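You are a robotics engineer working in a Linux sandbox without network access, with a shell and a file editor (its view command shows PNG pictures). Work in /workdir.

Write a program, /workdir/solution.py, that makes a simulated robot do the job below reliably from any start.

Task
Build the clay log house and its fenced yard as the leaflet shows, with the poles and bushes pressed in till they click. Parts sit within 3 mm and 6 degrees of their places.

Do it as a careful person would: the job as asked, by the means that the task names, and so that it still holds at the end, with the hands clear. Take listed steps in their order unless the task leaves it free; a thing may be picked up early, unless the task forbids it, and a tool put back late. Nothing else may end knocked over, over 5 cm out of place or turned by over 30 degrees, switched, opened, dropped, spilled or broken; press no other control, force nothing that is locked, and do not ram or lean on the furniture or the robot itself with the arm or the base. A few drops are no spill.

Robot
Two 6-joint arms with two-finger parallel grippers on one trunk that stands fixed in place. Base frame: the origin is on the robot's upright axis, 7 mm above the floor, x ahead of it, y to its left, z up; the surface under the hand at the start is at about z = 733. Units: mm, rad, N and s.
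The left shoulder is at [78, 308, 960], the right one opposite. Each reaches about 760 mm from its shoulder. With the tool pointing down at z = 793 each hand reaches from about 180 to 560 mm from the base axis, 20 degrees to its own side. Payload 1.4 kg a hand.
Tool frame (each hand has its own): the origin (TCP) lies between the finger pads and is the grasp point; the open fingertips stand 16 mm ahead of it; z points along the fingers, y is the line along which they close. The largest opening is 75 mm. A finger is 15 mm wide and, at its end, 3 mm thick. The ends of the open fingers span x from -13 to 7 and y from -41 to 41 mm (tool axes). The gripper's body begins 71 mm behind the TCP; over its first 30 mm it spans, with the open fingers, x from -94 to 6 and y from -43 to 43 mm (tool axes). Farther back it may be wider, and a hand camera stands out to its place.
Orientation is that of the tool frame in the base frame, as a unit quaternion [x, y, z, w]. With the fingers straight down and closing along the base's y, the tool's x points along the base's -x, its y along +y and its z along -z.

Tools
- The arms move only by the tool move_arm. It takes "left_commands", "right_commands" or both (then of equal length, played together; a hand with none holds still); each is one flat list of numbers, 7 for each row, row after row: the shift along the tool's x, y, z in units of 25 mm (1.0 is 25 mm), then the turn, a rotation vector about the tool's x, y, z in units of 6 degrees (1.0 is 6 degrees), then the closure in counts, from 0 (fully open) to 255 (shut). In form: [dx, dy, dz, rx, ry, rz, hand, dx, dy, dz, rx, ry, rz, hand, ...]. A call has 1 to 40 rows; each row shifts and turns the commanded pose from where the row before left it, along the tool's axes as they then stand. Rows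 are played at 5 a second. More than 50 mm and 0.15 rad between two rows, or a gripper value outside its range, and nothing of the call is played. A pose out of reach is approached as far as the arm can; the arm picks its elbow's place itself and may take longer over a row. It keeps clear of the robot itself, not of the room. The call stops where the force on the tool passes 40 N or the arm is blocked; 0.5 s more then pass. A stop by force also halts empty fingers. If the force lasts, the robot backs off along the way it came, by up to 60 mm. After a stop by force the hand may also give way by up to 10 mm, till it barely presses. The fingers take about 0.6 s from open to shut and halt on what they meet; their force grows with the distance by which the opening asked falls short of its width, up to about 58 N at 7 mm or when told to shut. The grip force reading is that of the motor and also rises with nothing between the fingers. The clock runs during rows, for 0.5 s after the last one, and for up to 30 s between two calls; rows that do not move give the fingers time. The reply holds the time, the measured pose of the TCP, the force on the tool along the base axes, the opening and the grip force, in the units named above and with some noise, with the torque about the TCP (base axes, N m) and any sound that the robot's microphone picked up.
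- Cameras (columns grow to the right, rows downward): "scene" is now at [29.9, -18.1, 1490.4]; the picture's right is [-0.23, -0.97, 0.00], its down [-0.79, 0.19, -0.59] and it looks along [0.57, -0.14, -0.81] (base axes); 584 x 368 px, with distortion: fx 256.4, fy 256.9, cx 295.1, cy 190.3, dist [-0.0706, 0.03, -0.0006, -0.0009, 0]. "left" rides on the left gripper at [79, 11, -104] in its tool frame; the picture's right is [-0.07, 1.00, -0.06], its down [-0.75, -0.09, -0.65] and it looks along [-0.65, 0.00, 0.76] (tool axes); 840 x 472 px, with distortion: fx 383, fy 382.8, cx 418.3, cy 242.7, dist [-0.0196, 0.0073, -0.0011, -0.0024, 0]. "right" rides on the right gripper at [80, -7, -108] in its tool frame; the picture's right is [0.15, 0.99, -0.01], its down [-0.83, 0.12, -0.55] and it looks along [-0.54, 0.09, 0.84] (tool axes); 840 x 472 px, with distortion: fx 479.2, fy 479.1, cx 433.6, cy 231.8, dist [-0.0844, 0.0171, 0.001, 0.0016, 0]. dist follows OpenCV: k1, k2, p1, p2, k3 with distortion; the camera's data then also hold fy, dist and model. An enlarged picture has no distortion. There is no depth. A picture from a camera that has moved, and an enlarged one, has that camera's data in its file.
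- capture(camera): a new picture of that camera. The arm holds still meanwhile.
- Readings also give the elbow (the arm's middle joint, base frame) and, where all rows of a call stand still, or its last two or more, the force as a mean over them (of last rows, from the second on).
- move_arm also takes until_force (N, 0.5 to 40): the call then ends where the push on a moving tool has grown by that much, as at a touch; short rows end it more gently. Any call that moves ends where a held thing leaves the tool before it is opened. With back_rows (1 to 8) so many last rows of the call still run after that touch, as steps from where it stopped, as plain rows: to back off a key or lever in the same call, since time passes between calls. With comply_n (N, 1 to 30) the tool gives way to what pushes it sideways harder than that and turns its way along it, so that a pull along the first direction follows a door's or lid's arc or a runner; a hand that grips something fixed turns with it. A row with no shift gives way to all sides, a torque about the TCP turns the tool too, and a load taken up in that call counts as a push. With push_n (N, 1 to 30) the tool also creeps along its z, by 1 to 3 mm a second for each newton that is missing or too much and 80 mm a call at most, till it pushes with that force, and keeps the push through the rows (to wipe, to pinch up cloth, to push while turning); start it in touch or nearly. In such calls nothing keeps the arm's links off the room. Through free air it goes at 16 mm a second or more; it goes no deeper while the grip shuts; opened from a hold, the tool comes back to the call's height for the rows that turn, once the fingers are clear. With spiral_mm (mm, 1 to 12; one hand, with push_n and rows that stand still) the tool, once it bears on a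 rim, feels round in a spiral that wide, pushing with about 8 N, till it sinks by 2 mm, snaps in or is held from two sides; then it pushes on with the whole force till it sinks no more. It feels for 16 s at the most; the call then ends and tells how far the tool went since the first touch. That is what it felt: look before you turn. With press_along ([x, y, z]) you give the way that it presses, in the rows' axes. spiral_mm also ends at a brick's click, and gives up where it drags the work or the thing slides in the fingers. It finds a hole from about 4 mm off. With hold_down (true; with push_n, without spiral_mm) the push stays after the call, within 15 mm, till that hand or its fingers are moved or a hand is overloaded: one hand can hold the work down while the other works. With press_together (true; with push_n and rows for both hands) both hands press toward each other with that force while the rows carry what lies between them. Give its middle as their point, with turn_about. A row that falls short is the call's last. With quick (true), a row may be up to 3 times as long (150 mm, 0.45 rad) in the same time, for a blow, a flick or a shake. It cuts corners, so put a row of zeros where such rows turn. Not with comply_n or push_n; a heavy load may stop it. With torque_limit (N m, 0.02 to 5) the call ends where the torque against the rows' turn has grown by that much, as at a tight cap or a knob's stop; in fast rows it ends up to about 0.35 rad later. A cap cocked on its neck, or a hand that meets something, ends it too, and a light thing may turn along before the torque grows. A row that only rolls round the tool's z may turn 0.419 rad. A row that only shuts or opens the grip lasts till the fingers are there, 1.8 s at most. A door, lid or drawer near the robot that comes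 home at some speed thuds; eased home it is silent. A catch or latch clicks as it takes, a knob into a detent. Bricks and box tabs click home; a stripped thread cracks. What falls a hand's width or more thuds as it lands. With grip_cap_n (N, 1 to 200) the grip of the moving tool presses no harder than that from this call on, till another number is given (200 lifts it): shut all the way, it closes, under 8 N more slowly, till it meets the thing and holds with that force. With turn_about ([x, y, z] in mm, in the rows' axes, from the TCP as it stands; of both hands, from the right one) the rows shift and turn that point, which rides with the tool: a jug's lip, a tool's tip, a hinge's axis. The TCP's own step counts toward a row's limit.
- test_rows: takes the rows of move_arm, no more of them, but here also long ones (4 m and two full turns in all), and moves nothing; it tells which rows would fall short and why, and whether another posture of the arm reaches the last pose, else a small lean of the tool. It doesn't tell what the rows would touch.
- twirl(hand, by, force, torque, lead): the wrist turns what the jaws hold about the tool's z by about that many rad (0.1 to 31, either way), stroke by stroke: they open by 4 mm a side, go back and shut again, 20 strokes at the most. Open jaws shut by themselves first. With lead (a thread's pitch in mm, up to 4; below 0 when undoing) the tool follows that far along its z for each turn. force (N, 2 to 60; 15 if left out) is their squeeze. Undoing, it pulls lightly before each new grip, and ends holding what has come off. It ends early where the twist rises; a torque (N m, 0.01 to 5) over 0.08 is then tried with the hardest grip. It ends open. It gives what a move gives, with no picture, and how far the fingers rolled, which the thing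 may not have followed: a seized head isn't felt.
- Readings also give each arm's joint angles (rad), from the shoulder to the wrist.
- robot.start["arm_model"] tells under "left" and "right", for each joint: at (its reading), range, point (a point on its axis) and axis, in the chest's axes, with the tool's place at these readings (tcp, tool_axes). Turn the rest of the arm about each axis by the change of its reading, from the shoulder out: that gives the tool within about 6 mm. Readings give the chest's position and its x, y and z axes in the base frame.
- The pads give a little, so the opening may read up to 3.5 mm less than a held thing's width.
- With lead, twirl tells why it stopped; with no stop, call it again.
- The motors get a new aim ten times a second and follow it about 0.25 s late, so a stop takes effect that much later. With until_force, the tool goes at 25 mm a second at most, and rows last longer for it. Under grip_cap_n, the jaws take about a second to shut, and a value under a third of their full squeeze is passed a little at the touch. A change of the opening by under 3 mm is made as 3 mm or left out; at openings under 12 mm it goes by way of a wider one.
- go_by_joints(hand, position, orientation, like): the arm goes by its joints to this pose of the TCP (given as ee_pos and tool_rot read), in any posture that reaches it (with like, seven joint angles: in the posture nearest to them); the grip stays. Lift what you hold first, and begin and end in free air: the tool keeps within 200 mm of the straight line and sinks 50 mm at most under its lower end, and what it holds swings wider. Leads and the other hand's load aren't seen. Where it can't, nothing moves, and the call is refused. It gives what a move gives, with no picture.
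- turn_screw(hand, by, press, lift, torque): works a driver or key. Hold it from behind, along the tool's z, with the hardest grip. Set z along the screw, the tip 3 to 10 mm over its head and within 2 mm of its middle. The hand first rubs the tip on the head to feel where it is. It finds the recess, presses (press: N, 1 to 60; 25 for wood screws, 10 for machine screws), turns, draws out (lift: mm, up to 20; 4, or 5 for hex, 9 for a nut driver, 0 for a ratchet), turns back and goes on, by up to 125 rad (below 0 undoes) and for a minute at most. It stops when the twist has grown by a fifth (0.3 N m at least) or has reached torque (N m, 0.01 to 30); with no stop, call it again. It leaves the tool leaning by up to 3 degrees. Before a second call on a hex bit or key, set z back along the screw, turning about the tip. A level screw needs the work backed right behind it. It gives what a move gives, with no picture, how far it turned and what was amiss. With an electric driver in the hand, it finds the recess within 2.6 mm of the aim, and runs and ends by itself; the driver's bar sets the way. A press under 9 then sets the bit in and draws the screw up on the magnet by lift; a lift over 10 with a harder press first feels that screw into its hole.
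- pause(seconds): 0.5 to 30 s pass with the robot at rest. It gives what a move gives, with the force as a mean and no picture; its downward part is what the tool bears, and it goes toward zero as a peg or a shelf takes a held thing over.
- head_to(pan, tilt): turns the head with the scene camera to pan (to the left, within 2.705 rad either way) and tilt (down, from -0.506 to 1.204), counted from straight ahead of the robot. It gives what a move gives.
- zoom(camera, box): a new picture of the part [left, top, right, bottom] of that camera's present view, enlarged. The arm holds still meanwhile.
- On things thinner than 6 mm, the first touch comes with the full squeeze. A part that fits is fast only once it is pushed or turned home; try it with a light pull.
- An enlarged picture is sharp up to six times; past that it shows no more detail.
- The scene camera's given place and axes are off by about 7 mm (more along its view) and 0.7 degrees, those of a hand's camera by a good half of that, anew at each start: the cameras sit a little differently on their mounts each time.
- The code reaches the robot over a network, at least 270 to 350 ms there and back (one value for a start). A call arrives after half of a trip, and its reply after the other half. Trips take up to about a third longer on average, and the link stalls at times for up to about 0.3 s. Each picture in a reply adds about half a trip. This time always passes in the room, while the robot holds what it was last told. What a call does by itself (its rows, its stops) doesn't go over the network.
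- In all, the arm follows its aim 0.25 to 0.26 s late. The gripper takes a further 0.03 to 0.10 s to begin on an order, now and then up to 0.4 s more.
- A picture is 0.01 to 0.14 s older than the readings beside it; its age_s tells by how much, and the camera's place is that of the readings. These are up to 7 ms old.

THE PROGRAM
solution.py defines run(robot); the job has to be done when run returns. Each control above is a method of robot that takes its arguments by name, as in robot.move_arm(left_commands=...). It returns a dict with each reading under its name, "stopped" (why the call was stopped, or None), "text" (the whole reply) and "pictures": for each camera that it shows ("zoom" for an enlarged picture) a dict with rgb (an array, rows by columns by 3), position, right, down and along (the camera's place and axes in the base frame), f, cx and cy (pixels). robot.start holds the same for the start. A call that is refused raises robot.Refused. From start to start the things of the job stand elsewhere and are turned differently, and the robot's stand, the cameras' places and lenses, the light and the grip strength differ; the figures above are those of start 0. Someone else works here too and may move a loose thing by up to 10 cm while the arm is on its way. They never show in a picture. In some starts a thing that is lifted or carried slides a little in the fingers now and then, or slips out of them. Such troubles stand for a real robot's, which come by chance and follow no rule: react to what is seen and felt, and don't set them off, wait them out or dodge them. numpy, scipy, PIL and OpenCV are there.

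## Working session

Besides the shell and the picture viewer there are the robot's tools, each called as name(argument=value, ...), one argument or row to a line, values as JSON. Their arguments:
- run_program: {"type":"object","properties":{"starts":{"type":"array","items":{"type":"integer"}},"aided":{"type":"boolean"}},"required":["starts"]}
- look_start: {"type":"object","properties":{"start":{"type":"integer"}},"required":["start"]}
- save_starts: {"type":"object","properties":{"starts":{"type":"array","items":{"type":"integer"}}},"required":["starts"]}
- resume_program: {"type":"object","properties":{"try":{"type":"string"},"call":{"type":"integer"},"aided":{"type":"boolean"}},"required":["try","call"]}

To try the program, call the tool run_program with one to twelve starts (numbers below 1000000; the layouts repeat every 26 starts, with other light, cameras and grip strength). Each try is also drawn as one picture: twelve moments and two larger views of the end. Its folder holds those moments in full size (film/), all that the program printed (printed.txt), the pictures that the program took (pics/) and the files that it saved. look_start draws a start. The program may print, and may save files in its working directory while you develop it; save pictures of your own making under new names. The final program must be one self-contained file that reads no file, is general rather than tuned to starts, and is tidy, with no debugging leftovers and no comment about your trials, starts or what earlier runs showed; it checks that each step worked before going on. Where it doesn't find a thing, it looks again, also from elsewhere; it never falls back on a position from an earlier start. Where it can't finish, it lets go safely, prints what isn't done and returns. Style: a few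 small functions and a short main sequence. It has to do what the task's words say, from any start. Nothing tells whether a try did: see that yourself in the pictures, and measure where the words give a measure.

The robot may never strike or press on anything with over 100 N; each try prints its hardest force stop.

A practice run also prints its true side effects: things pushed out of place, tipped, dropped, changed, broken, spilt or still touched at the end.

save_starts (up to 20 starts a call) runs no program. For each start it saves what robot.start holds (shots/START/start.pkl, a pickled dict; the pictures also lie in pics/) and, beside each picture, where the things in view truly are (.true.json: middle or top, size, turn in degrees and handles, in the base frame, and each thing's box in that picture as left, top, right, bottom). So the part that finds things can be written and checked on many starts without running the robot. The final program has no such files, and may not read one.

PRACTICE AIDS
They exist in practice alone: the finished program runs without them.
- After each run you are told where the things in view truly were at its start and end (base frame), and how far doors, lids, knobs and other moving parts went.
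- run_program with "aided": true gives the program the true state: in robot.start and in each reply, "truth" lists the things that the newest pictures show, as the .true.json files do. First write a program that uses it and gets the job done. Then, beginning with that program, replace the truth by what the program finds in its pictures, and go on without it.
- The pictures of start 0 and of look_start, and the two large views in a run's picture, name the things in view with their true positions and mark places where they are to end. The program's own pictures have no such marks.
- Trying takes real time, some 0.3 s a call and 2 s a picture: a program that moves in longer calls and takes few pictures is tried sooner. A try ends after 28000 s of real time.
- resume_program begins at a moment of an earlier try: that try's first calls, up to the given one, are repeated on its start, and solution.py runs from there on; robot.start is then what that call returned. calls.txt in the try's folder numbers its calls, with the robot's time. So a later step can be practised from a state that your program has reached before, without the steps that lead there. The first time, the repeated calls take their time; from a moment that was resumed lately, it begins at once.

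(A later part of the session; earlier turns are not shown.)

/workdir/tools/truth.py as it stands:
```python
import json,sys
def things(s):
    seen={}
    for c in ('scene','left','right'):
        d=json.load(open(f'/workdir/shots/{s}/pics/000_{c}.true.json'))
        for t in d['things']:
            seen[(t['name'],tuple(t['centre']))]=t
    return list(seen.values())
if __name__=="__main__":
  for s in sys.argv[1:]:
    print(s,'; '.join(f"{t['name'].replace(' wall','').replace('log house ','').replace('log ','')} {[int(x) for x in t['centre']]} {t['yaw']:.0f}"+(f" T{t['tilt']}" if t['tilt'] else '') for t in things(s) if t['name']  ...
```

```bash
cd /workdir && cat src/j_boards.py src/k_main.py
```

```text
# ---------------------------------------------------------------- bringing things within reach

HANDLES = {  # what a board may be dragged by, and by how many mm off its middle the grip keeps it from turning
    'dowel': 12, 'pole': 12, 'short fence': 25, 'long fence': 25, **dict.fromkeys(('door', *WALLS), 70)}


def fetch(choose):
    """Takes a part by the hold that is chosen, and chosen again after a close look at it."""
    examined = []
    while True:
        hold = choose()
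        if (hold.arm, hold.part) in examined:
            hold.arm.take(hold.part, hold.grip)
            return hold
        hold.arm.examine(hold.part, hold.grip)
        hold.part.pose = levelled(hold.part)
        examined.append((hold.arm, hold.part))


def way_aside(scene, hands, part, lanes, ghosts=()):
    """The easiest way to lay a part down outside these lanes, and clear of things that are yet to come, or None."""
    holds = takings(hands, scene.things, part)
    return holds and way_to_rest(holds, resting_places(scene, part, lanes), Obstacles([*scene.things, *ghosts], part))


def on_table(scene, part):
    """Whether a part rests on the table, if only with one end."""
    feet = part.points[marks(part.kind)[:, 2] < 5]
    borne = feet[scene.support(feet) > scene.height, :2].astype(np.float32)
    if len(borne) in (0, len(feet)):
        return len(borne) == 0
    return cv2.pointPolygonTest(cv2.convexHull(borne), part.middle[:2], True) < -2 - 6 * (part.kind == 'bush')


def clear_lanes(scene, hands, shifts):
    """Takes away what lies in the way of the boards, or only half on one."""
    def choose():
        hold = way_aside(scene, hands, part, lanes, ghosts)
        if not hold:
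            raise Stuck(f'the {part.kind} cannot be laid aside')
        return hold

    lanes = [footprint([board], [10 * unit(way), way], 25 if board is scene.lawn else 12) for board, way in shifts]
    ghosts = [Thing(thing.kind, shift(*way) @ thing.pose) for board, way in shifts for thing in scene.riders(board)]
    for part in list(scene.parts):
        if on_table(scene, part) and overlap(lanes[0], footprint([part])):
            DBG('===== aside', part.kind)
            try:
                hold = fetch(choose)
                hold.arm.lay_down(hold.pose)
            except Stuck as stuck:
                print(stuck)


def best_pull(scene, hands, board, way):
    """The hold by which a board is dragged farthest on its way without turning much, and that stretch of the way."""
    things, options, radius = scene.things, [], norm(HALVES[board.kind]) / 1.8
    askew = (difference(scene.homes[board.kind], board.pose)[5] + 90) % 180 - 90
    for handle in things:
        inside = (abs(apply(inv(board.pose), handle.pose[:3, 3])) < (*HALVES[board.kind], RACK_TOP + 3)).all()
        if inside and handle.kind in HANDLES and handle.pose[2, 2] > 0.98:
            lever = np.cross(handle.pose[:3, 3] - board.pose[:3, 3], (*unit(way), 0))[2]
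            rate = np.degrees(np.copysign(max(abs(lever) - HANDLES[handle.kind], 1), lever) / (radius ** 2 + lever ** 2))
            stretch = unit(way) * np.clip((askew + 13 * np.sign(rate)) / rate, 0, norm(way))
            holds = carried(all_holds(hands, handle), [handle.pose], Obstacles(things, handle))
            holds = carried(holds, [shift(*stretch) @ handle.pose], Obstacles(scene.fixtures)) * int(norm(stretch) > 12)
            options += [(norm(stretch) - 2 * hold.cost - abs(askew - rate * norm(stretch)), hold, stretch) for hold in holds]
    if not options:
        raise Stuck(f'the {board.kind} cannot be dragged')
    return best_first(options)[0][1:]


def shove(hand, board, way):
    """Moves a board with the fingers that are on it, then looks where it has got to."""
    start = hand.pose
    hand.haul(way, 11 if board.kind == 'lawn' else 4)
    DBG('hauled', way, difference(hand.pose, start), hand.reply[hand.name + '_wrist_force'])
    hand.scene.move(board, shift(*(hand.pose - start)[:2, 3]) @ board.pose)
    hand.let_go()
    hand.park()
    hand.scene.track(board)


def drag(scene, hands, board, way):
    (_, hand, grip, handle, _), stretch = best_pull(scene, hands, board, way)
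    DBG('===== drag', board.kind, way, hand.name, handle.kind, stretch)
    if board is not scene.lawn:
        hand.examine(handle, grip)
    hand.grasp(handle, grip)
    shove(hand, board, stretch)


def bring_near(scene, hands):
    """Drags the lawn and the racks till the arms reach all that they have to."""
    for count in range(12):
        shifts = arrangement(scene, hands)
        DBG('arrangement', [(board.kind, way.round()) for board, way in shifts])
        if not shifts:
            break
        free = [hand for hand in hands if not hand.load]
        clear_lanes(scene, free, shifts)
        drag(scene, free, *shifts[0])
    if count:
        scene.survey()


def pushes_home(scene, hands, rack):
    """Ways in which shut fingers may push a rack by an edge toward where it lay: cost, hand, its pose, and way."""
    miss, boards = untwist(inv(rack.pose) @ scene.homes[rack.kind]), [scene.lawn, *scene.racks]
    for (axis, half), share in product(zip(np.eye(3), HALVES[rack.kind]), (1, 0.7, 0.4)):
        way, inward = share * rack.pose[:2, :3] @ (axis * miss[:3]), axis * np.sign(miss[:3])
        lane = footprint([rack], [way / 2, way + 12 * unit(way)])
        if norm(way) > 14 and not any(overlap(lane, footprint([board])) for board in boards if board is not rack):
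            aside = np.clip(((miss[5] + 90) % 180 - 90) * 100 / (norm(way) + 30), -40, 40)
            spot = shift(*-inward * (half + 16)) @ turn('z', heading(inward)) @ shift(0, -aside, 4)
            holds = [Hold(-norm(way), hand, Grip(fingers_at(spot, yaw, pitch), 0, 0, 0), rack, None)
                     for hand, yaw, pitch in product(hands, (-135, -90, 90, 135, 180), PITCHES)]
            holds = carried(holds, [rack.pose], Obstacles(scene.things))
            for hold in carried(holds, [shift(*way) @ rack.pose], Obstacles(scene.things, rack)):
                yield hold.cost, hold.arm, rack.pose @ hold.grip.pose, rack, way + 10 * unit(way)


def put_racks_back(scene, hands):
    """Pushes the racks to where they lay; the lawn is moved back only as far as it is in their way."""
    for _ in range(12):
        astray = [rack for rack in scene.racks if norm((scene.homes[rack.kind] - rack.pose)[:2, 3]) > 32]
        DBG('===== back', [(rack.kind, difference(scene.homes[rack.kind], rack.pose).round()) for rack in astray])
        if not astray:
            return
        pushes = cheapest_first(chain(*(pushes_home(scene, hands, rack) for rack in astray)))
        if pushes:
            _, hand, tool, rack, way = pushes[0]
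            hand.lower(tool, 0)
            shove(hand, rack, way)
        else:
            drag(scene, hands, scene.lawn, 50 * unit((scene.homes['lawn'] - scene.lawn.pose)[:2, 3]))
    raise Stuck('the racks are not back in their places')

# ---------------------------------------------------------------- the job

def ways_on(scene, hands, part, seats):
    """Holds by which a part that cannot go straight to its seat is laid down more handily, freed or passed on."""
    obstacles, holds = Obstacles(scene.things, part), takings(hands, scene.things, part)
    onward = carried(all_holds(hands, part), seats, obstacles)
    if part.kind in (*SLIDING, 'bush') and holds and onward:
        yield way_to_rest(holds, resting_places(scene, part, []), obstacles, onward)
    for other in scene.parts:
        if other is not part and other.kind in (*SLIDING, 'bush') and norm(other.middle - part.middle) < 130:
            freed = moves(hands, [thing for thing in scene.things if thing is not other], [part], seats)
            yield freed and way_aside(scene, hands, other, [footprint([part], margin=60)])


def next_move(scene, hands, kind, seats):
    """The hold by which to take the next part, strays on the lawn first; it has no pose if it has to be changed."""
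    parts = scene.riders(scene.lawn) or [part for part in scene.parts if part.kind == kind]
    wanted = [part for part in parts if part.kind == kind]
    if not parts:
        raise Lost(f'no {kind} is in sight')
    for hold in chain(moves(hands, scene.things, wanted, seats), *(ways_on(scene, hands, part, seats) for part in wanted)):
        if hold:
            return hold
    for give, part in product((0, 3, 6), parts):
        holds, scene.latest = takings(hands, scene.things, part, any_grips, give), part
        passing = part in wanted and way_across(hands, holds, seats, Obstacles(scene.things, part))
        for hold in passing or holds:
            return hold._replace(pose=None)
    raise Stuck(f'no {kind} can be brought to its place')


def hand_over(scene, giver, hold):
    DBG('===== pass', giver.name, untwist(hold.pose))
    giver.error = np.eye(4)
    hold.arm.park()
    giver.travel(giver.holding(hold.pose))
    part = giver.held
    scene.parts.append(part)
    try:
        hold.arm.examine(part, hold.grip)
        hold.arm.take(part, hold.grip, giver)
    finally:
        scene.parts = [other for other in scene.parts if other is not part]


def resting_hold(scene, hand):
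    """A way to lay down what a hand holds: upright, or else as it hangs when the fingers point down."""
    hanging = grounded(hand.load.kind, DOWN @ hand.load.pose)
    for attitude in [None, hanging] if hand.load.kind in STANDING else [hanging]:
        if hold := way_to_rest([hand.hold], resting_places(scene, hand.held, [], attitude), Obstacles(scene.things)):
            return hold
    raise Stuck(f'there is no room for the {hand.load.kind}')


def onward_hold(scene, hands, kind, seats):
    """Passes what is held from hand to hand till it can be set into its seat; gives that hold, or one to lay it down."""
    for passes in range(4):
        giver, obstacles = next(hand for hand in hands if hand.load), Obstacles(scene.things)
        if giver.load.kind != kind:
            break
        if any(grip.pose is giver.grip.pose for grip in grips_for(kind)):
            for hold in carried([giver.hold], seats, obstacles):
                return hold
        if passes == 3 or not (passing := way_across(hands, [giver.hold], seats, obstacles)):
            break
        hand_over(scene, giver, passing[1])
    return resting_hold(scene, giver)


def place_part(scene, hands, kind, place):
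    for _ in range(5):
        seats = turns_of(kind, scene.lawn.pose @ place)
        hold = None if any(hand.load for hand in hands) else fetch(lambda: next_move(scene, hands, kind, seats))
        if hold is None or hold.pose is None:
            hold = onward_hold(scene, hands, kind, seats)
        DBG('fetched', hold.part.kind, hold.arm.name, hold.cost)
        if any(hold.pose is seat for seat in seats):
            fitting = Fitting(hold.arm, hold.pose)
            fitting.insert()
            fitting.release()
            scene.built.append((kind, place))
            return
        hold.arm.lay_down(hold.pose)
    raise Stuck(f'the {kind} does not come to lie handily')


def withdraw(scene, hands, wanted=None):
    """Takes the hands out of the way; they keep only a part of the wanted kind."""
    for hand in sorted(hands, key=lambda hand: (bool(hand.load), hand.opening < 75)):
        if hand.load:
            hand.note(hand.robot.pause(seconds=1))
            if hand.width < hand.grip.width - 4:
                scene.latest, hand.load = hand.held, None
                scene.parts.append(scene.latest)
        if hand.load:
            hand.lift(shift(z=60) @ hand.pose)
            if hand.load.kind != wanted:
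                hand.lay_down(resting_hold(scene, hand).pose)
        elif hand.opening < 75:
            hand.let_go()
        hand.give_way()


def look_again(scene, hands):
    """Looks for the part last dealt with, then over the whole table, and from the hands too for what is still missing."""
    kept = [part for part in scene.parts if part is scene.latest]
    if kept and not nearer(hands, scene.latest).seek(scene.latest):
        scene.phantoms.append(kept.pop())
    for hand in hands:
        hand.park()
    scene.survey(kept)
    for hand in hands:
        if scene.missing and not hand.load:
            hand.travel(hand.gazing((430, -170 * hand.side, scene.height), 430, 25 * hand.side, 68))
            plan = plan_of(hand.look(scene.lawn.middle, 1000), lambda point: hand.look(point, 150), scene.height)
            unseen = cv2.dilate(1 - plan.rgb.any(2).astype(np.uint8), np.ones((15, 15)))
            scene.gather(scene.balanced(plan), FALLEN, unseen | scene.paper, True)
            hand.park()


def persist(scene, hands, action, *details):
    """Tries a step several times; after a trouble it withdraws the hands and looks at the table anew."""
    for attempt in range(TRIES):
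        try:
            if attempt:
                withdraw(scene, hands, *details[:1])
                look_again(scene, hands)
                if action is place_part:
                    bring_near(scene, hands)
            action(scene, hands, *details)
            scene.margin, scene.phantoms = 15, []
            return
        except Trouble as trouble:
            print(f'{trouble}; looking again')
            TROUBLE(trouble)
            CKPT(scene, hands)
            scene.margin = min(scene.margin + 10 * isinstance(trouble, Stuck), 45)
    raise Trouble('giving up')


def set_up(robot):
    hands = [Hand(robot, 'left'), Hand(robot, 'right')]
    for hand in hands:
        hand.rise()
    head = Head(robot)
    lawn = Lawn(head)
    calibrate(hands, head, lawn)
    scene = Scene(head, hands, lawn)
    for hand, other in zip(hands, hands[::-1]):
        hand.scene, hand.other = scene, other
    scene.survey()
    scene.homes = {board.kind: board.pose for board in (lawn, *scene.racks)}
    return scene, hands


def run(robot):
    scene, hands = RESTORE(robot) if RESUME else set_up(robot)
    STATE['scene'] = scene
    CKPT(scene, hands)
    if not scene.built:
        persist(scene, hands, bring_near)
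    for kind, place in list(chain(*STEPS))[len(scene.built):]:
        CKPT(scene, hands)
        DBG('=====', kind)
        persist(scene, hands, place_part, kind, place)
    CKPT(scene, hands)
    persist(scene, hands, put_racks_back)
```

```bash
cd /workdir && ls runs | tail -8; cat tools/d.sh; bash tools/d.sh 034_start4 | cut -c1-220 | head -150
```

```text
031_start1
032_start1
033_start2
033_start3
033_start5
034_start0
034_start13
034_start4
# d.sh RUN [fromcall] [tocall]
grep -vE "\]  (lawn|trim|rack) |arrangement \[\]|^cal|^ -?[0-9]" /workdir/runs/$1/dbg.txt | awk -v a=${2:-0} -v b=${3:-99999} '/^\[/{n=substr($1,2)+0} n>=a&&n<=b' | grep -vE "loose .* False 0\.[3-9]" | sed -E 's/ +/ /g; s/\[ /[/g; s/ [0-9]+s\]/]/; s/\. / /g' | cut -c1-${W:-190}
 0.42] res [2.36 2.43 2.44 2.67]
[63] surveyed; missing [] wall [700 2.7]
ckpt 63
[63] arrangement [('wall rack', array([-130, -100])), ('lawn', array([-172., -136.]))]
[63] ===== aside beam
[69] located #1 beam 0.33 [-0.4 4.1 0.5 -0 0.4 -2 ] 0.17 0.34 0.12 0.28 true[10.4 69.4 -3.6] yaw 38 tilt 121/2
[73] gripped [0.2 -2.2 -0.3 -0.6 0.1 0.1] 0.0
[73] TROUBLE Lost('the fingers miss the beam') grasp < take < fetch < clear_lanes < bring_near | 
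ckpt 73
[82] sought #2 beam 0.5 [258.7 -147.3 729.4 -1.4 -10.4 -149.1] true[-4.5 2.8 7.3] yaw -3 tilt 165/8
[97] surveyed; missing [] wall [700 2.7]
[97] arrangement [('wall rack', array([-130, -100])), ('lawn', array([-172., -136.]))]
[97] ===== aside beam
[97] ===== aside bush
[101] located #3 bush 0.3 [2.9 9 -1.4 47.6 -19.1 0 ] 0.39 0.45 
[105] gripped [-1.5 -1.6 -0.7 -0.3 0.5 -0.2] 21.3
[113] ===== aside bush
[119] located #4 bush 0.3 [3.3 -12.9 7 -57.2 -38.6 0 ] 0.48 0.50 
[128] gripped [0.1 0.7 -1 0.1 0 0.2] 22.8
[136] ===== drag wall rack [-130 -100] right gable [-130 -100.]
[141] located #5 gable 0.68 [-0.6 5 -1.9 -0.3 -0.3 0.8] 0.22 0.69 0.23 0.32 true[1.7 -2.2 1.8] yaw -2 tilt 0/1
[144] gripped [-0.5 -0.1 0.4 -0.1 0.1 -0.2] 9.9
[152] hauled [-130 -100.] [-129.7 -100.8 1.1 -0.5 0.6 -0.4] [3.4, 0.9, 4.1]
[158] arrangement [('lawn', array([-172., -126.]))]
[158] ===== drag lawn [-172.4 -125.8] left dowel [-97.9 -71.4]
[164] gripped [-0.3 -1 -1 0.1 -0.1 -0.1] 3.7
[170] hauled [-97.9 -71.4] [-104.1 -78.6 -4 -1.3 1.4 -1 ] [8.3, 2.0, 0.7]
[176] arrangement [('lawn', array([-80., -53.]))]
[176] ===== drag lawn [-80.2 -53.4] left dowel [-80.2 -53.4]
[180] gripped [-0.7 -0.5 0.5 -0.1 -0.1 -0.1] 3.7
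[185] hauled [-80.2 -53.4] [-84.3 -60 -2.1 -1.3 1.3 -0.4] [9.4, 1.0, -1.0]
[205] surveyed; missing [] wall [700 2.7]
ckpt 205
[205] ===== lower side wall
[210] located #6 lower side wall 0.75 [0.2 4.9 -3.7 1.5 -0.4 0.8] 0.02 0.78 0.78 0.78 true[-0.4 -4.3 3.9] yaw -1 tilt 0/1
[214] located #7 lower side wall 0.76 [-2.8 6.9 -2.3 0.8 0.7 0.4] 0.04 0.79 0.79 0.78 true[1.9 -7.2 2.5] yaw 0 tilt 0/1
[218] gripped [-0.3 -0.7 0 -0.1 0.1 -0.1] 9.9
[219] fetched lower side wall right 0.03
[222] DROPPED lower side wall 0.78 [421.7 -59.3 868.4]
[222] TROUBLE Trouble('the held thing left the tool') _dropping < place_part | 
ckpt 222
[232] sought #8 lower side wall 0.57 [417.6 -48.4 752.3 0.8 2.2 88.2] true[0.1 -2 2.4] yaw -1 tilt 0/2
[247] surveyed; missing [] wall [700 2.7]
[251] located #9 lower side wall 0.84 [-0.2 -0.7 0.9 -1.6 -0.7 -0.7] 0.85 0.84 0.85 0.85 true[0.5 -1.9 1.5] yaw -0 tilt 0/0
[254] gripped [-0.3 -0.3 0.4 -0.1 -0.1 0.1] 9.8
[255] fetched lower side wall right 1.5
[262] located #10 lower side wall 0.77 [1.3 0.5 -0.8 0.2 -1.1 0.5] 0.78 0.78 0.77 0.78 true[-0.6 0.3 -0.9] yaw 0 tilt 1/1
[266] landed [0.6 0.5 -8.4 -0.2 -0.1 0.3] [-1.1, -0.6, 1.4]
[268] pushed 5 [-1.6 2.4 -0.5 0.4 0.3 0.1] [-2.1, -1.5, 5.3] []
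[274] located #11 lower side wall 0.79 [-0.3 -0.3 -0 -0.6 0 -0.5] 0.80 0.79 0.79 0.79 true[0.1 0.3 0 ] yaw 1 tilt 0/1
ckpt 274
[274] ===== lower side wall
[280] located #12 lower side wall 0.76 [-2 4.4 -3 1.1 -0.3 0.7] 0.02 0.79 0.79 0.79 true[1.8 -4.1 3.1] yaw -1 tilt 0/1
[285] gripped [-0.5 0.2 0.4 -0.1 -0 0.1] 9.9
[286] fetched lower side wall right 0.13
[290] located #13 lower side wall 0.77 [1.6 -0.1 0.6 -0.4 0 -0.3] 0.77 0.77 0.77 0.77 true[-0.4 -0.5 -1 ] yaw 0 tilt 0/0
[294] landed [0.9 -1.4 0.1 -0.1 -0 -0.2] [-0.3, 0.0, 6.5]
[295] probed [0.7 -0.8 59.6 -0.2 -0 -0.1] [1.0, -0.3, 10.7]
[298] landed [0.2 0.8 -8.5 0.2 0.1 0 ] [-0.6, -0.1, 0.8]
[300] pushed 5 [-0.2 2.3 -0.2 0.2 0.1 0 ] [0.5, 2.1, 6.5] []
[306] located #14 lower side wall 0.83 [-0.6 -0.6 -0.1 -0.2 -0.2 -0 ] 0.83 0.83 0.83 0.83 true[-0.4 -0.1 0.1] yaw 0 tilt 0/0
ckpt 306
[306] ===== door
[311] located #15 door 0.68 [4.4 1.8 -0.1 0.4 0 -0.5] 0.68 0.68 0.69 0.69 true[-4.3 -0.7 -0.4] yaw 1 tilt 0/0
[317] gripped [0.2 -1 0.9 -0.2 -0.1 0 ] 5.1
[318] fetched door left 0.07
[321] DROPPED door 0.31 [450.7 395.5 856.6]
[321] TROUBLE Trouble('the held thing left the tool') _dropping < place_part | 
ckpt 321
[331] sought #16 door 0.47 [448.6 398.8 775.3 -93.7 153.6 2.4] true[2.5 -1.7 -0.4] yaw -5 tilt 0/178
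[346] surveyed; missing [] wall [700 2.7]
[351] located #17 door 0.47 [0.8 2 -0.1 0.1 -0.2 2.1] 0.44 0.23 0.48 0.29 true[1.6 -3.7 -0.3] yaw -3 tilt 0/178
[361] gripped [-1.8 1.4 36.9 1.5 0.6 -1 ] 0.0
[361] TROUBLE Lost('the fingers miss the door') grasp < take < fetch < place_part | 
ckpt 361
[369] sought #18 door 0.57 [447.3 400.2 773.9 -92.5 154 0.9] true[3 -3.5 -1.8] yaw -5 tilt 0/179
[384] surveyed; missing [] wall [700 2.7]
[389] located #19 door 0.56 [0.6 -0.2 -1 -0.3 -0.9 4 ] 0.50 0.51 0.51 0.56 true[2.3 -3.5 -0.8] yaw -1 tilt 0/178
[392] gripped [-0.8 0.2 -0 -0.1 0.2 0.1] 18.6
[393] fetched door left 1.25
[406] located #20 door 0.28 [2.8 -3.9 -3.6 -0.3 0.4 -2.1] 0.24 0.27 0.27 0.29 true[-1.1 20.3 10.4] yaw -1 tilt 90/165
[409] gripped [-0.2 -0.7 -0.8 0.1 -0.1 -0.1] 0.0
[409] TROUBLE Lost('the fingers miss the door') grasp < take < fetch < place_part | 
ckpt 409
[418] sought #21 door 0.49 [431.6 236.7 740.1 -5.8 -121.2 -127.9] true[-2.2 -0.5 -3.7] yaw 0 tilt 90/87
[433] surveyed; missing [] wall [700 2.7]
[437] located #22 door 0.55 [0.2 0.5 -3.4 1.3 0.9 1.1] 0.53 0.55 0.54 0.53 true[-2.6 -0.8 -0.3] yaw -1 tilt 90/88
[444] gripped [4.2 0.9 -0.1 0 -0.9 0.2] 5.1
[444] TROUBLE Lost('the fingers miss the door') grasp < take < fetch < place_part | 
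ckpt 444
```

```bash
cd /workdir && cat tools/o.py tools/oc.py; python3 tools/o.py 034_start4 0.6 1 2 16 17
```

```text
import sys,cv2,numpy as np
sys.path.insert(0,'/workdir/tools'); from mont import mont
d=sys.argv[1]; s=float(sys.argv[2]); ims=[cv2.imread(f'/workdir/runs/{d}/o{int(n):03d}.jpg') for n in sys.argv[3:]]
w=max(i.shape[1] for i in ims); ims=[np.pad(i,((0,0),(0,w-i.shape[1]),(0,0))) for i in ims]
cv2.imwrite('/workdir/v/a.png',mont(ims,1 if s>.6 else 2,s))
# crops round the fitted thing: oc.py run half n n n
exec(open('/workdir/dev/env.py').read())
d=sys.argv[1]; h=float(sys.argv[2]); ims=[]
for n in sys.argv[3:]:
    V,t=pickle.load(open(f'/workdir/runs/{d}/o{int(n):03d}.pkl','rb'))
    for x in V:
        v=mkview(x); c=apply(t['pose'],marks(t['kind']).mean(0)); p=v.project(c); k=200/(h*v.scale(c)); M=np.array([[k,0,200-k*p[0]],[0,k,200-k*p[1]],[0,0,1]])
        im=bgr(cv2.warpAffine(v.rgb,M[:2],(400,400),flags=cv2.INTER_CUBIC)); im=(255*(im/255)**.7).astype(np.uint8); w=View(im,M@v.lens,v.pose)
        for q in w.project(outline(w,t['kind'],t['pose'],h/30)[0]).round().astype(int): cv2.circle(im,q.tolist(),0,(255,255,0))
        im=np.ascontiguousarray(im[::-1,::-1]); cv2.putText(im,n,(5,20),0,.6,(255,255,255),2); ims.append(im)
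cv2.imwrite('/workdir/v/a.png',mont(ims,4,1))
```

View /workdir/v/a.png

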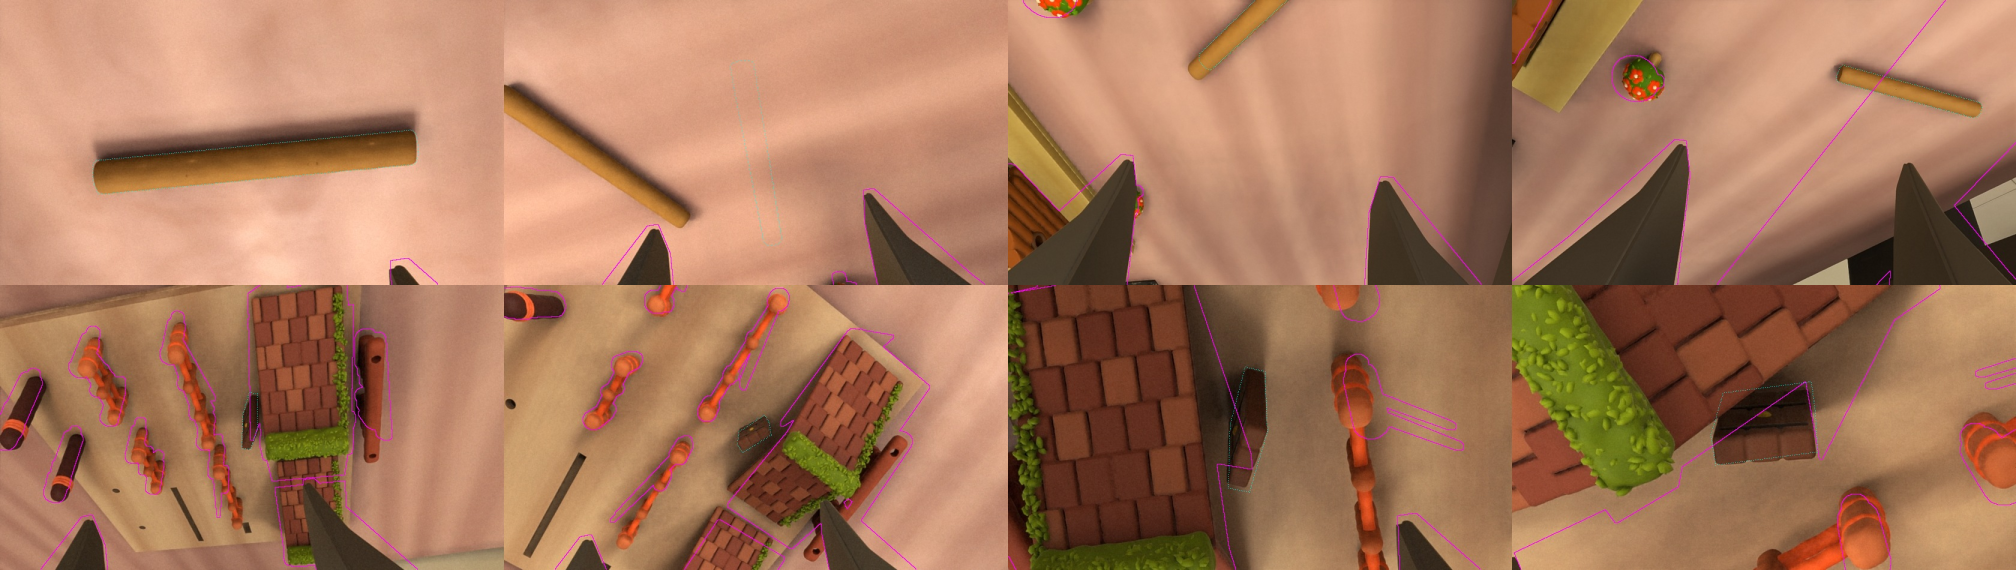

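```bash
cd /workdir && python3 tools/oc.py 034_start4 30 15 19 20 21 22 17
```

```text
(no output)
```

View /workdir/v/a.png

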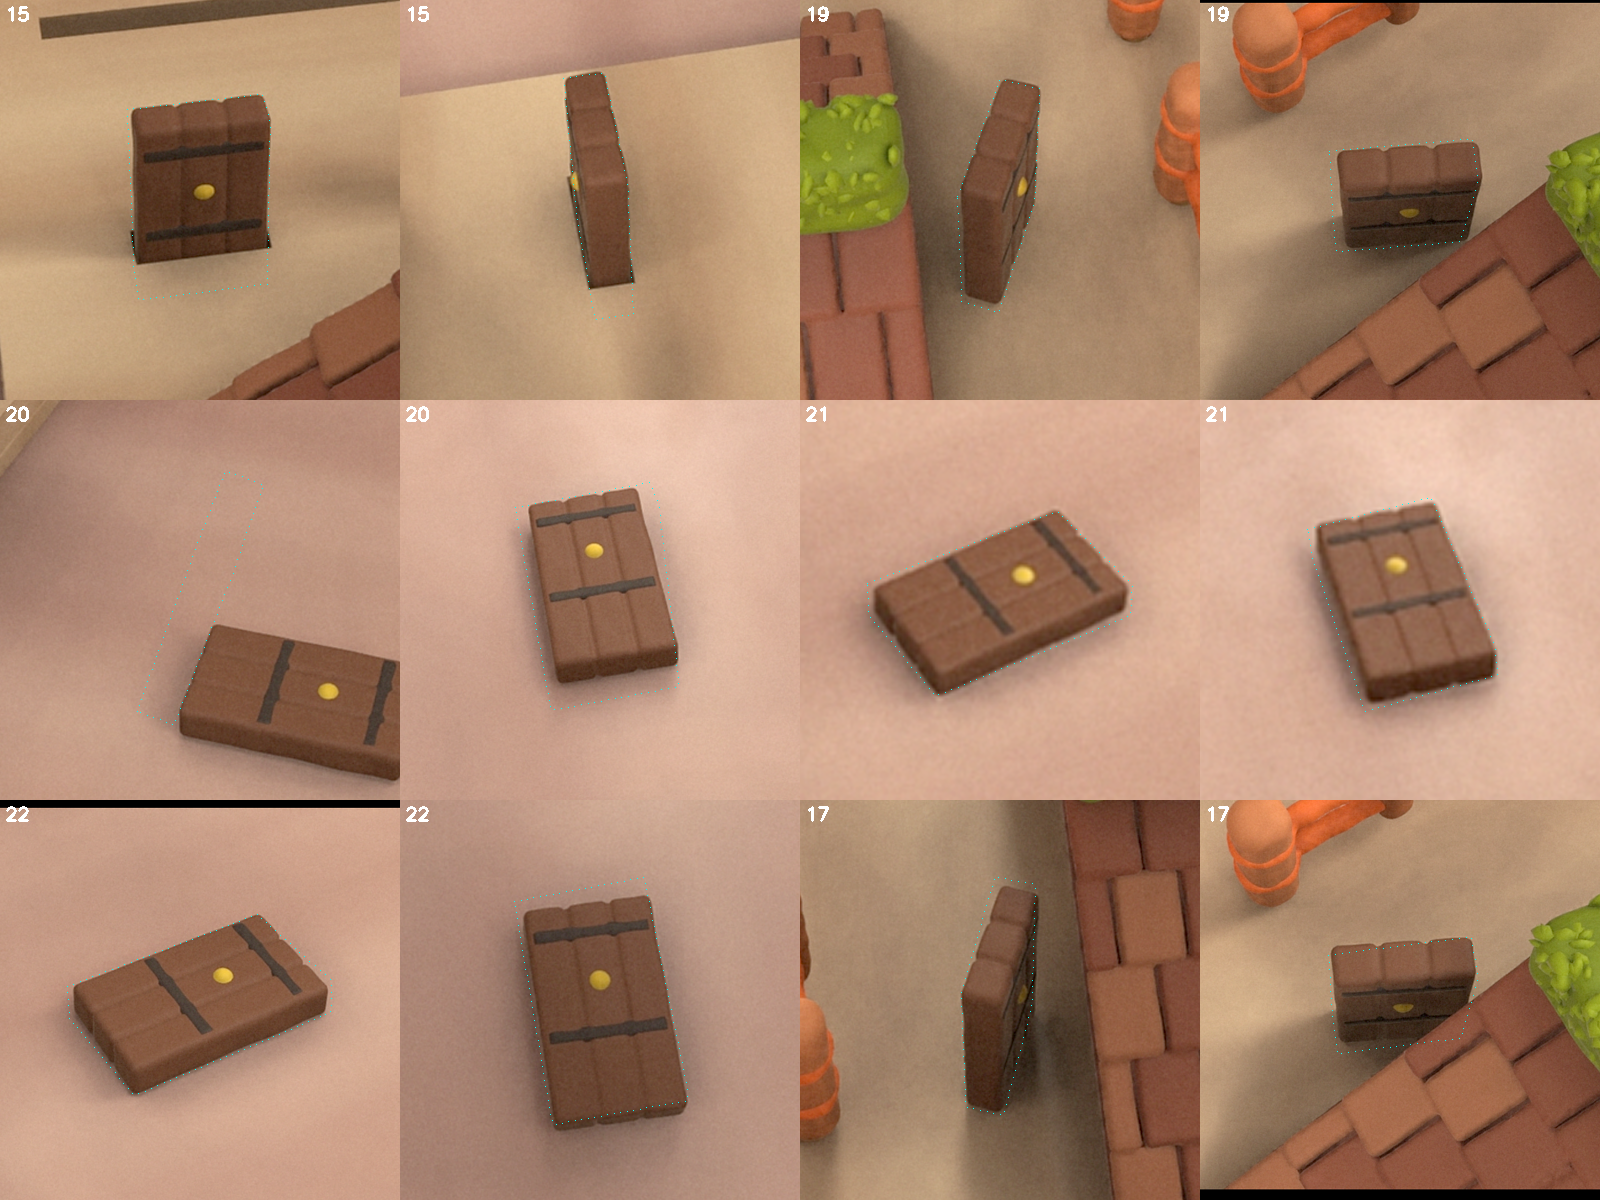

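```bash
cd /workdir && bash tools/d.sh 034_start13 | cut -c1-220 | head -100
```

```text
 0.31] res [1.74 1.82 2.08 2.68]
[63] surveyed; missing [] wall [460 -14.4]
ckpt 63
[63] arrangement [('lawn', array([-202., 111.])), ('wall rack', array([-140, 70]))]
[63] ===== drag lawn [-202.2 111.2] right dowel [-90.8 49.9]
[70] gripped [2.4 0.6 1.1 0 -0.3 -0.1] 3.6
[76] hauled [-90.8 49.9] [-91.5 53.9 -1.8 0.4 0.2 0.9] [11.0, -1.7, 0.5]
[82] arrangement [('wall rack', array([-150, 40])), ('lawn', array([-108., 76.]))]
[82] ===== drag wall rack [-150 40] left doorway wall [-150 40.]
[86] located #1 doorway wall 0.74 [-0.1 3.9 -1 1.2 -0.3 -0.4] 0.75 0.75 0.75 0.75 true[0.4 -4.1 1.2] yaw 0 tilt 0/2
[92] gripped [-0.5 -1.4 -1.8 0 0.3 -0.1] 9.8
[100] hauled [-150 40.] [-149.6 40.4 -1.8 0.3 0.6 -1.1] [4.1, -1.2, -0.4]
[106] arrangement [('lawn', array([-108., 76.]))]
[106] ===== drag lawn [-108.2 76.1] right dowel [-103.8 73 ]
[110] gripped [-0.5 -0.4 0.8 0.1 0.1 0.1] 3.6
[117] hauled [-103.8 73 ] [-112.3 74.8 -1.8 0.2 1.9 0.6] [5.3, -7.1, 1.0]
[137] surveyed; missing [] wall [460 -14.4]
ckpt 137
[137] ===== lower side wall
[142] located #2 lower side wall 0.76 [-1 4 -1.3 0.9 -0.1 -0.4] 0.77 0.77 0.77 0.77 true[0.3 -2.4 1.3] yaw 0 tilt 0/1
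[149] located #3 lower side wall 0.74 [0.7 4.9 -2 0.8 -0.1 -0.5] 0.26 0.75 0.75 0.75 true[-1.4 -2.8 2 ] yaw 0 tilt 0/1
[156] gripped [0.2 1.2 -2.3 -0.1 -0 0.3] 10.1
[157] fetched lower side wall left 0.15
[161] DROPPED lower side wall 0.61 [468.3 100.7 859.6]
[161] TROUBLE Trouble('the held thing left the tool') _dropping < place_part | 
ckpt 161
[171] sought #4 lower side wall 0.21 [490 45.5 730.6 18.7 -18.7 145.8] true[-0.6 -8.8 3.7] yaw -3 tilt 90/20
[173] sought #5 lower side wall 0.44 [485 34.2 751.5 45 96.4 122.2] true[-4.3 -1.1 -0.3] yaw 1 tilt 90/81
[188] surveyed; missing [] wall [460 -14.4]
[188] arrangement [('lawn', array([-40., -0.]))]
[188] ===== aside lower side wall
[188] ===== drag lawn [-40.3 -0.1] left dowel [-40.3 -0.1]
[195] gripped [-0.4 1.6 -1.7 0.3 0.1 -0 ] 3.8
[198] hauled [-40.3 -0.1] [-42.8 1.5 -0.7 0.2 1 0.2] [9.5, 0.0, 2.1]
[218] surveyed; missing [] wall [460 -14.4]
[223] located #6 lower side wall 0.74 [-0.9 4.3 -0.6 0.9 -0.4 -0.3] 0.75 0.75 0.75 0.75 true[1.4 -4.9 0.7] yaw -0 tilt 0/1
[226] gripped [0.4 0.5 -0.5 -0.1 0.1 0.1] 9.8
[227] fetched lower side wall left 0.16
[232] located #7 lower side wall 0.73 [0.2 -0.4 -2.7 -0.4 0.1 -0.2] 0.74 0.74 0.74 0.74 true[0.3 0 0.8] yaw -0 tilt 0/0
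[236] landed [1 -0.7 -0.7 0.1 0 0.1] [1.8, -0.7, 5.7]
[237] probed [0.7 -1.8 58.7 0.3 0.2 0 ] [-1.8, 1.1, 8.3]
[240] landed [-1.6 -0.7 -0.4 0.1 0.4 0 ] [3.0, -3.0, 8.4]
[241] probed [-1.9 -0.8 59.3 0.2 0.5 0.1] [2.3, -2.5, 11.0]
[245] located #8 lower side wall 0.78 [0.1 0 0.4 0.1 -0.3 -0.2] 0.78 0.78 0.78 0.78 true[0.5 0.6 -0.1] yaw 0 tilt 1/1
[247] landed [0.5 0.3 -7.4 0.1 0.1 -0.1] [0.2, -1.1, 2.2]
[249] pushed 5 [-1.4 -0.5 -1.6 0.1 0.4 -0 ] [1.0, -1.0, 7.8] []
[256] located #9 lower side wall 0.75 [-0.3 0.5 0.1 -0.1 -0.1 0.1] 0.75 0.75 0.74 0.74 true[0.5 -0.1 -0.1] yaw -0 tilt 0/0
ckpt 256
[256] ===== lower side wall
[263] located #10 lower side wall 0.28 [4.9 -3.9 -2.3 -1.2 -2 -7.9] 0.10 0.30 0.13 0.32 true[-3.6 -5.6 -1.7] yaw 12 tilt 90/8
[272] gripped [2 -2.3 4.7 -0.3 -0.2 -0 ] 0.0
[272] TROUBLE Lost('the fingers miss the lower side wall') grasp < take < fetch < place_part | 
ckpt 272
[281] sought #11 lower side wall 0.58 [488.4 31.7 752 45.5 106.9 115.9] true[-3.5 0.8 -0.7] yaw -1 tilt 90/89
[296] surveyed; missing [] wall [460 -14.4]
[302] located #12 lower side wall 0.64 [-0.2 -0.6 -2.1 1.3 -1.3 -0.7] 0.64 0.64 0.64 0.64 true[-2.8 1.7 1.5] yaw 0 tilt 90/91
[307] gripped [0.3 0.2 -2.1 -0.1 -0.1 0.1] 35.3
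[308] ===== pass left [430 -130 970 0 0 30.]
[314] located #13 lower side wall 0.58 [-0.3 -2.4 -6.1 0.7 0.1 -1.6] 0.62 0.63 0.63 0.63 true[-3.4 1.2 3.3] yaw -1 tilt 1/2
[317] gripped [-1.3 0.9 0.5 -0.1 0.6 0.2] 9.8
[322] fetched lower side wall right 0.77
[326] located #14 lower side wall 0.7 [-2.8 -0.3 2.2 0.1 0.4 -0.2] 0.71 0.71 0.71 0.71 true[-0.2 0.1 -0 ] yaw 0 tilt 1/1
[330] landed [1.6 0.4 -7.3 0.1 -0.3 -0 ] [0.5, 0.1, 1.2]
[332] pushed 5 [-0.7 0.1 -1.1 -0.4 -0.1 -0.2] [1.7, 0.6, 9.3] []
[338] located #15 lower side wall 0.68 [-0.1 -0.2 -0.2 1 0.1 0.1] 0.68 0.68 0.68 0.68 true[-0.4 0.8 0.2] yaw -0 tilt 0/1
ckpt 338
[338] ===== door
[344] located #16 door 0.53 [5 -2.4 0.1 0.5 -0.4 -0.8] 0.37 0.19 0.54 0.54 true[-2 0.5 -0.9] yaw 0 tilt 0/1
[351] gripped [-1 0 -1.7 0 0.1 0.2] 5.0
[352] fetched door right 0.17
[355] DROPPED door 0.25 [394.2 -395.4 848.3]
[355] TROUBLE Trouble('the held thing left the tool') _dropping < place_part | 
ckpt 355
[365] sought #17 door 0.36 [405.1 -428.3 750.6 87.9 16.3 5.7] true[-1.1 3.6 -3 ] yaw -0 tilt 90/89
[380] surveyed; missing [] wall [460 -14.4]
[380] TROUBLE Stuck('no door can be brought to its place') next_move < <lambda> < fetch < place_part | 
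ckpt 380
[384] sought #18 door 0.4 [404.1 -429.3 751.7 88.5 17.7 5.3] true[0.2 2.7 -3.8] yaw -1 tilt 90/90
[399] surveyed; missing [] wall [460 -14.4]
[399] arrangement [('yard rack', array([-20, 0]))]
[399] ===== aside roof half
[403] located #19 roof half 0.48 [-0.9 -4.6 -0.1 -1 -0.1 -0.3] 0.49 0.49 0.49 0.49 true[-1.4 2.5 0.4] yaw -0 tilt 0/2
[407] gripped [-1 0.3 -1 -0 0.2 -0.1] 11.0
[415] ===== aside roof half
[421] located #20 roof half 0.46 [-5.4 1.8 -2.3 1.5 0.4 -1.2] 0.41 0.47 0.41 0.47 true[1.3 0.5 -0.6] yaw -1 tilt 6/6
[428] gripped [-4.1 1.9 0.3 0.3 0.9 0 ] 11.3
[437] ===== drag yard rack [-20 0] right short fence [-20 0.]
[443] located #21 short fence 0.56 [1.8 -1.7 -1.3 -0.1 -0.1 0.2] 0.56 0.56 0.55 0.57 true[-78.2 0.5 2 ] yaw -0 tilt 0/1
[446] gripped [0.5 1.1 0.1 0.1 0.2 -0 ] 5.8
[448] hauled [-20 0.] [-27.3 0.7 0.2 0.2 2 -0.3] [3.1, -2.2, 1.3]
[468] loose door True 0.57 [387.6 -436.4 745.7]
[468] surveyed; missing [] wall [460 -14.4]
[473] located #22 door 0.61 [3 -4.1 -4.2 -0.4 -0.4 3 ] 0.27 0.65 0.38 0.65 true[-0.9 2.7 3.2] yaw -1 tilt 90/89
[473] TROUBLE Stuck('no door can be brought to its place') next_move < <lambda> < fetch < place_part | 
ckpt 473
[478] sought #23 door 0.37 [382.8 -443.5 752.1 6.5 -116.9 -114.8] true[-1 2.4 2.8] yaw -1 tilt 90/90
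[493] surveyed; missing [] wall [460 -14.4]
[493] TROUBLE Stuck('no door can be brought to its place') next_move < <lambda> < fetch < place_part | 
ckpt 493
```

```bash
cd /workdir && cat dev/env.py; bash tools/d.sh 034_start0 600 760 | cut -c1-260 | head -70; cat tools/probes.py | head -30
```

```text
import glob,pickle,time,sys,os
for f in sorted(glob.glob('/workdir/src/*.py')): exec(compile(open(f).read(),f,'exec'))
sys.path.insert(0,'/workdir/tools'); from geo import loadpics,bgr,mont
np.set_printoptions(precision=2, suppress=True, linewidth=200)
class RB:
    def __init__(s,start): s.start=start
def mkarms(s=0):
    rb=RB(pickle.load(open(f'/workdir/shots/{s}/start.pkl','rb'))); return [Hand(rb,n) for n in ('left','right')]
class Replay:
    class Refused(Exception): pass
    def __init__(s,d):
        s.D=pickle.load(open(d+'/log.pkl','rb')); s.start=s.D['start']; s.n=0
        s.files=[f for f in sorted(glob.glob(d+'/pics/*.png'),key=lambda f:int(os.path.basename(f).split('_')[0])) if not os.path.basename(f).startswith('000_')]; s.k=0
    def __getattr__(s,name):
        def call(**kw):
            n,k,r=s.D['replies'][s.n]
            if name=='go_by_joints' and n!=name: raise s.Refused()
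            assert n==name,(s.n,n,name); s.n+=1
            for p in r.get('pictures',{}).values(): p['rgb']=bgr(cv2.imread(s.files[s.k])); s.k+=1
            return r
        return call
from truth import things
KIND={'log gable':'gable','plank door':'door','ridge beam':'beam','corner pole':'pole','rose bush':'bush'}
def truthparts(s,lawn):
    th=things(s); t=[t for t in th if 'lawn' in t['name']][0]; W=lawn@inv(shift(*np.array(t['centre'])-[0,0,21])@turn('z',t['yaw'])); out=[]
    for t in th:
        k=KIND.get(t['name'],t['name'])
        if k not in SHAPES: continue
        P=np.vstack([p for v in SHAPES[k].values() for p in v]); c=(P.max(0)+P.min(0))/2
        out.append((k,W@shift(*t['centre'])@turn('z',t['yaw']-(90 if k=='roof half' else 0))@shift(*-c),t['tilt']))
    return out
def mkview(d): return View(d['rgb'],d['lens'],d['pose'])
def draw(im,view,kind,pose,col=(255,255,0),s=1):
    pts=view.project(outline(view,kind,pose,1.5/view.scale(pose[:3,3])/s*2)[0])
    for p in ((pts+.5)*s-.5).round().astype(int):
        if 0<=p[1]<im.shape[0] and 0<=p[0]<im.shape[1]: im[p[1],p[0]]=col
class O: pass
def mkscene(s):
    d=pickle.load(open(f'/workdir/dev/sc{s}.pkl','rb')); l=Lawn.__new__(Lawn); l.kind='lawn'; l.pose=d['lawn']; sc=Scene(None,[],l)
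    sc.parts=[Thing(p['kind'],p['pose']) for p in d['parts']]; sc.racks=[Thing(p['kind'],p['pose']) for p in d['racks']]
    W={0:shift(500,468,sc.height)@turn('z',-10),10:shift(500,522,sc.height),2:shift(500,570,sc.height)@turn('z',-7),8:shift(500,530,sc.height)@turn('z',-12),13:shift(500,450,sc.height)@turn('z',-13)}.get(s,d['wall'])
    sc.fixtures.append(Thing('room wall',W)); sc.paper=d['paper']; sc.plan=mkview(d['plan'])
    sc.plan.hide(all_pieces(sc.house+sc.racks)); sc.table=table_top(sc.plan); rs=np.random.RandomState(s)
    for p in sc.parts:
        if p.kind=='bush': c=(p.pose@BALL_MIDDLE)[:3,3]; p.pose=shift(*c[:2],sc.support(c))@turn('z',rs.uniform(0,360))@BALL_LYING
    return sc
[600] located #38 long fence 0.61 [0.2 -0.5 -0.3 0.2 0.2 0 ] 0.61 0.60 0.61 0.60 true[-2.4 -0.7 2 ] yaw 0 tilt 0/1
[603] gripped [-0.2 -0.5 0.3 -0.1 0.2 0 ] 5.4
[604] fetched long fence left 0.28
[608] located #39 long fence 0.6 [-0.7 0.1 -0.8 -0.1 -0.2 0.1] 0.60 0.60 0.60 0.60 true[-0.5 0.6 0.8] yaw -0 tilt 1/1
[612] landed [-0.4 0.5 -7.8 -0.1 0.1 -0.4] [-0.4, -0.2, 1.6]
[613] pushed 5 [-0.1 0.1 0.1 -0.3 0.1 -0.1] [-1.5, 0.2, 5.2] []
[619] located #40 long fence 0.6 [-0.3 0 0.7 -0.6 -0.1 -0.1] 0.61 0.60 0.60 0.60 true[-0.5 0.4 0.8] yaw 0 tilt 0/1
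ckpt 619
[619] ===== long fence
[626] located #41 long fence 0.63 [2.5 2.8 -1.4 -0.1 -0.2 -0 ] 0.47 0.64 0.64 0.64 true[-3.4 -3.4 2 ] yaw -0 tilt 0/1
[629] gripped [0.2 -0.4 -0.1 0.1 0 0 ] 5.4
[630] fetched long fence left 0.13
[636] located #42 long fence 0.57 [0.8 0.2 -1 0.1 -0.1 0.1] 0.57 0.58 0.57 0.57 true[0.3 0.1 0.2] yaw -0 tilt 0/1
[640] landed [0.1 0.8 -7.6 0 -0.1 0 ] [0.2, -0.1, 3.5]
[641] pushed 5 [0.3 0.2 0.2 -0.1 0 0 ] [-1.4, 1.6, 2.7] []
[647] located #43 long fence 0.59 [-0.1 0.6 0.8 0.1 -0.5 0.2] 0.59 0.59 0.59 0.59 true[0.4 -0.2 0.7] yaw -0 tilt 0/1
ckpt 647
[647] ===== bush
[654] located #44 bush 0.3 [-2.4 3.7 -3.7 20 -3.3 0 ] 0.52 0.50 
[658] gripped [-1.2 -0.4 -0.6 -0 0.2 0 ] 21.4
[659] fetched bush right 4.74
[662] DROPPED bush 0.36 [277.4 -118.5 843.3]
[662] TROUBLE Trouble('the held thing left the tool') _dropping < place_part | 
ckpt 662
[672] sought #45 bush 0 [266.8 -119 744.8 7.1 35.4 12.3] 
[674] sought #46 bush 0.0 [277 -129.7 758.8 -0.1 179.5 0.7] 
[689] loose bush False 0.21 [333.2 -233.9 749.3]
[689] surveyed; missing [] wall [476 -9.1]
[693] located #47 bush 0.3 [8 0.9 17 -8.8 -135.9 -0 ] 0.38 0.44 
[697] gripped [0.4 -0.5 0.9 0 0.1 0 ] 20.8
[698] fetched bush right 3.6
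[709] located #48 bush 0.3 [1 -2.4 0.5 1.8 -0.2 -0 ] 0.47 0.47 
[712] gripped [-0.8 0.2 1 -0.1 0.1 -0 ] 20.8
[713] fetched bush right 2.59
[717] located #49 bush 0.3 [-0.2 0.3 -1.1 1.2 -0.6 0 ] 0.43 
[722] landed [-0.4 1.3 -6.6 -0.1 0.2 0.3] [-1.1, 0.0, 2.8]
[723] pushed 10 [-1.7 1.6 -1.1 0 0.3 0.2] [1.6, 2.3, 8.1] []
[724] TROUBLE Stuck('the right arm falls short') heed < play < slide < press < insert < _dropping < place_part | 
ckpt 724
[741] loose bush False 0.21 [333.6 -234.1 748.6]
[741] surveyed; missing [] wall [476 -9.1]
[741] fetched bush right 0.27
[743] located #50 bush 0.3 [-0.1 -0.1 0.1 0.4 -0 -0 ] 0.43 
[748] landed [0.1 0.9 -5.3 -0.2 0.2 0.1] [-0.6, 0.4, 1.7]
[749] pushed 10 [-1.8 1.3 -1.5 0 0.3 0.3] [0.8, 1.5, 9.0] []
[750] TROUBLE Stuck('the right arm falls short') heed < play < slide < press < insert < _dropping < place_part | 
ckpt 750
import sys,re,glob,collections
out=collections.defaultdict(list)
for d in sys.argv[1:]:
  for f in sorted(glob.glob(f'/workdir/runs/{d}*/dbg.txt')):
    kind=None; cur=[]
    for l in open(f):
        m=re.search(r'===== (.*)',l)
        if m:
            if cur: out[kind].append(f.split('/')[3].replace('_start','/')+' '+' '.join(cur))
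            kind=m.group(1); cur=[]
        m=re.search(r' (landed|probed|pushed \d+) \[(.*?)\]',l)
        if m:
            v=list(map(float,m.group(2).split())); t=m.group(1)
            cur.append({'l':f'L({v[0]:.1f},{v[1]:.1f}){v[2]:.1f}'}.get(t[0]) or ('p' if t=='probed' else 'P')+f'{v[2]:.1f}'+'!'*('snap' in l))
        if 'TROUBLE' in l: cur.append('TROUBLE')
    if cur: out[kind].append(f.split('/')[3].replace('_start','/')+' '+' '.join(cur))
for k,v in out.items():
    print(k)
    for x in v: print('   ',x[:230])
```

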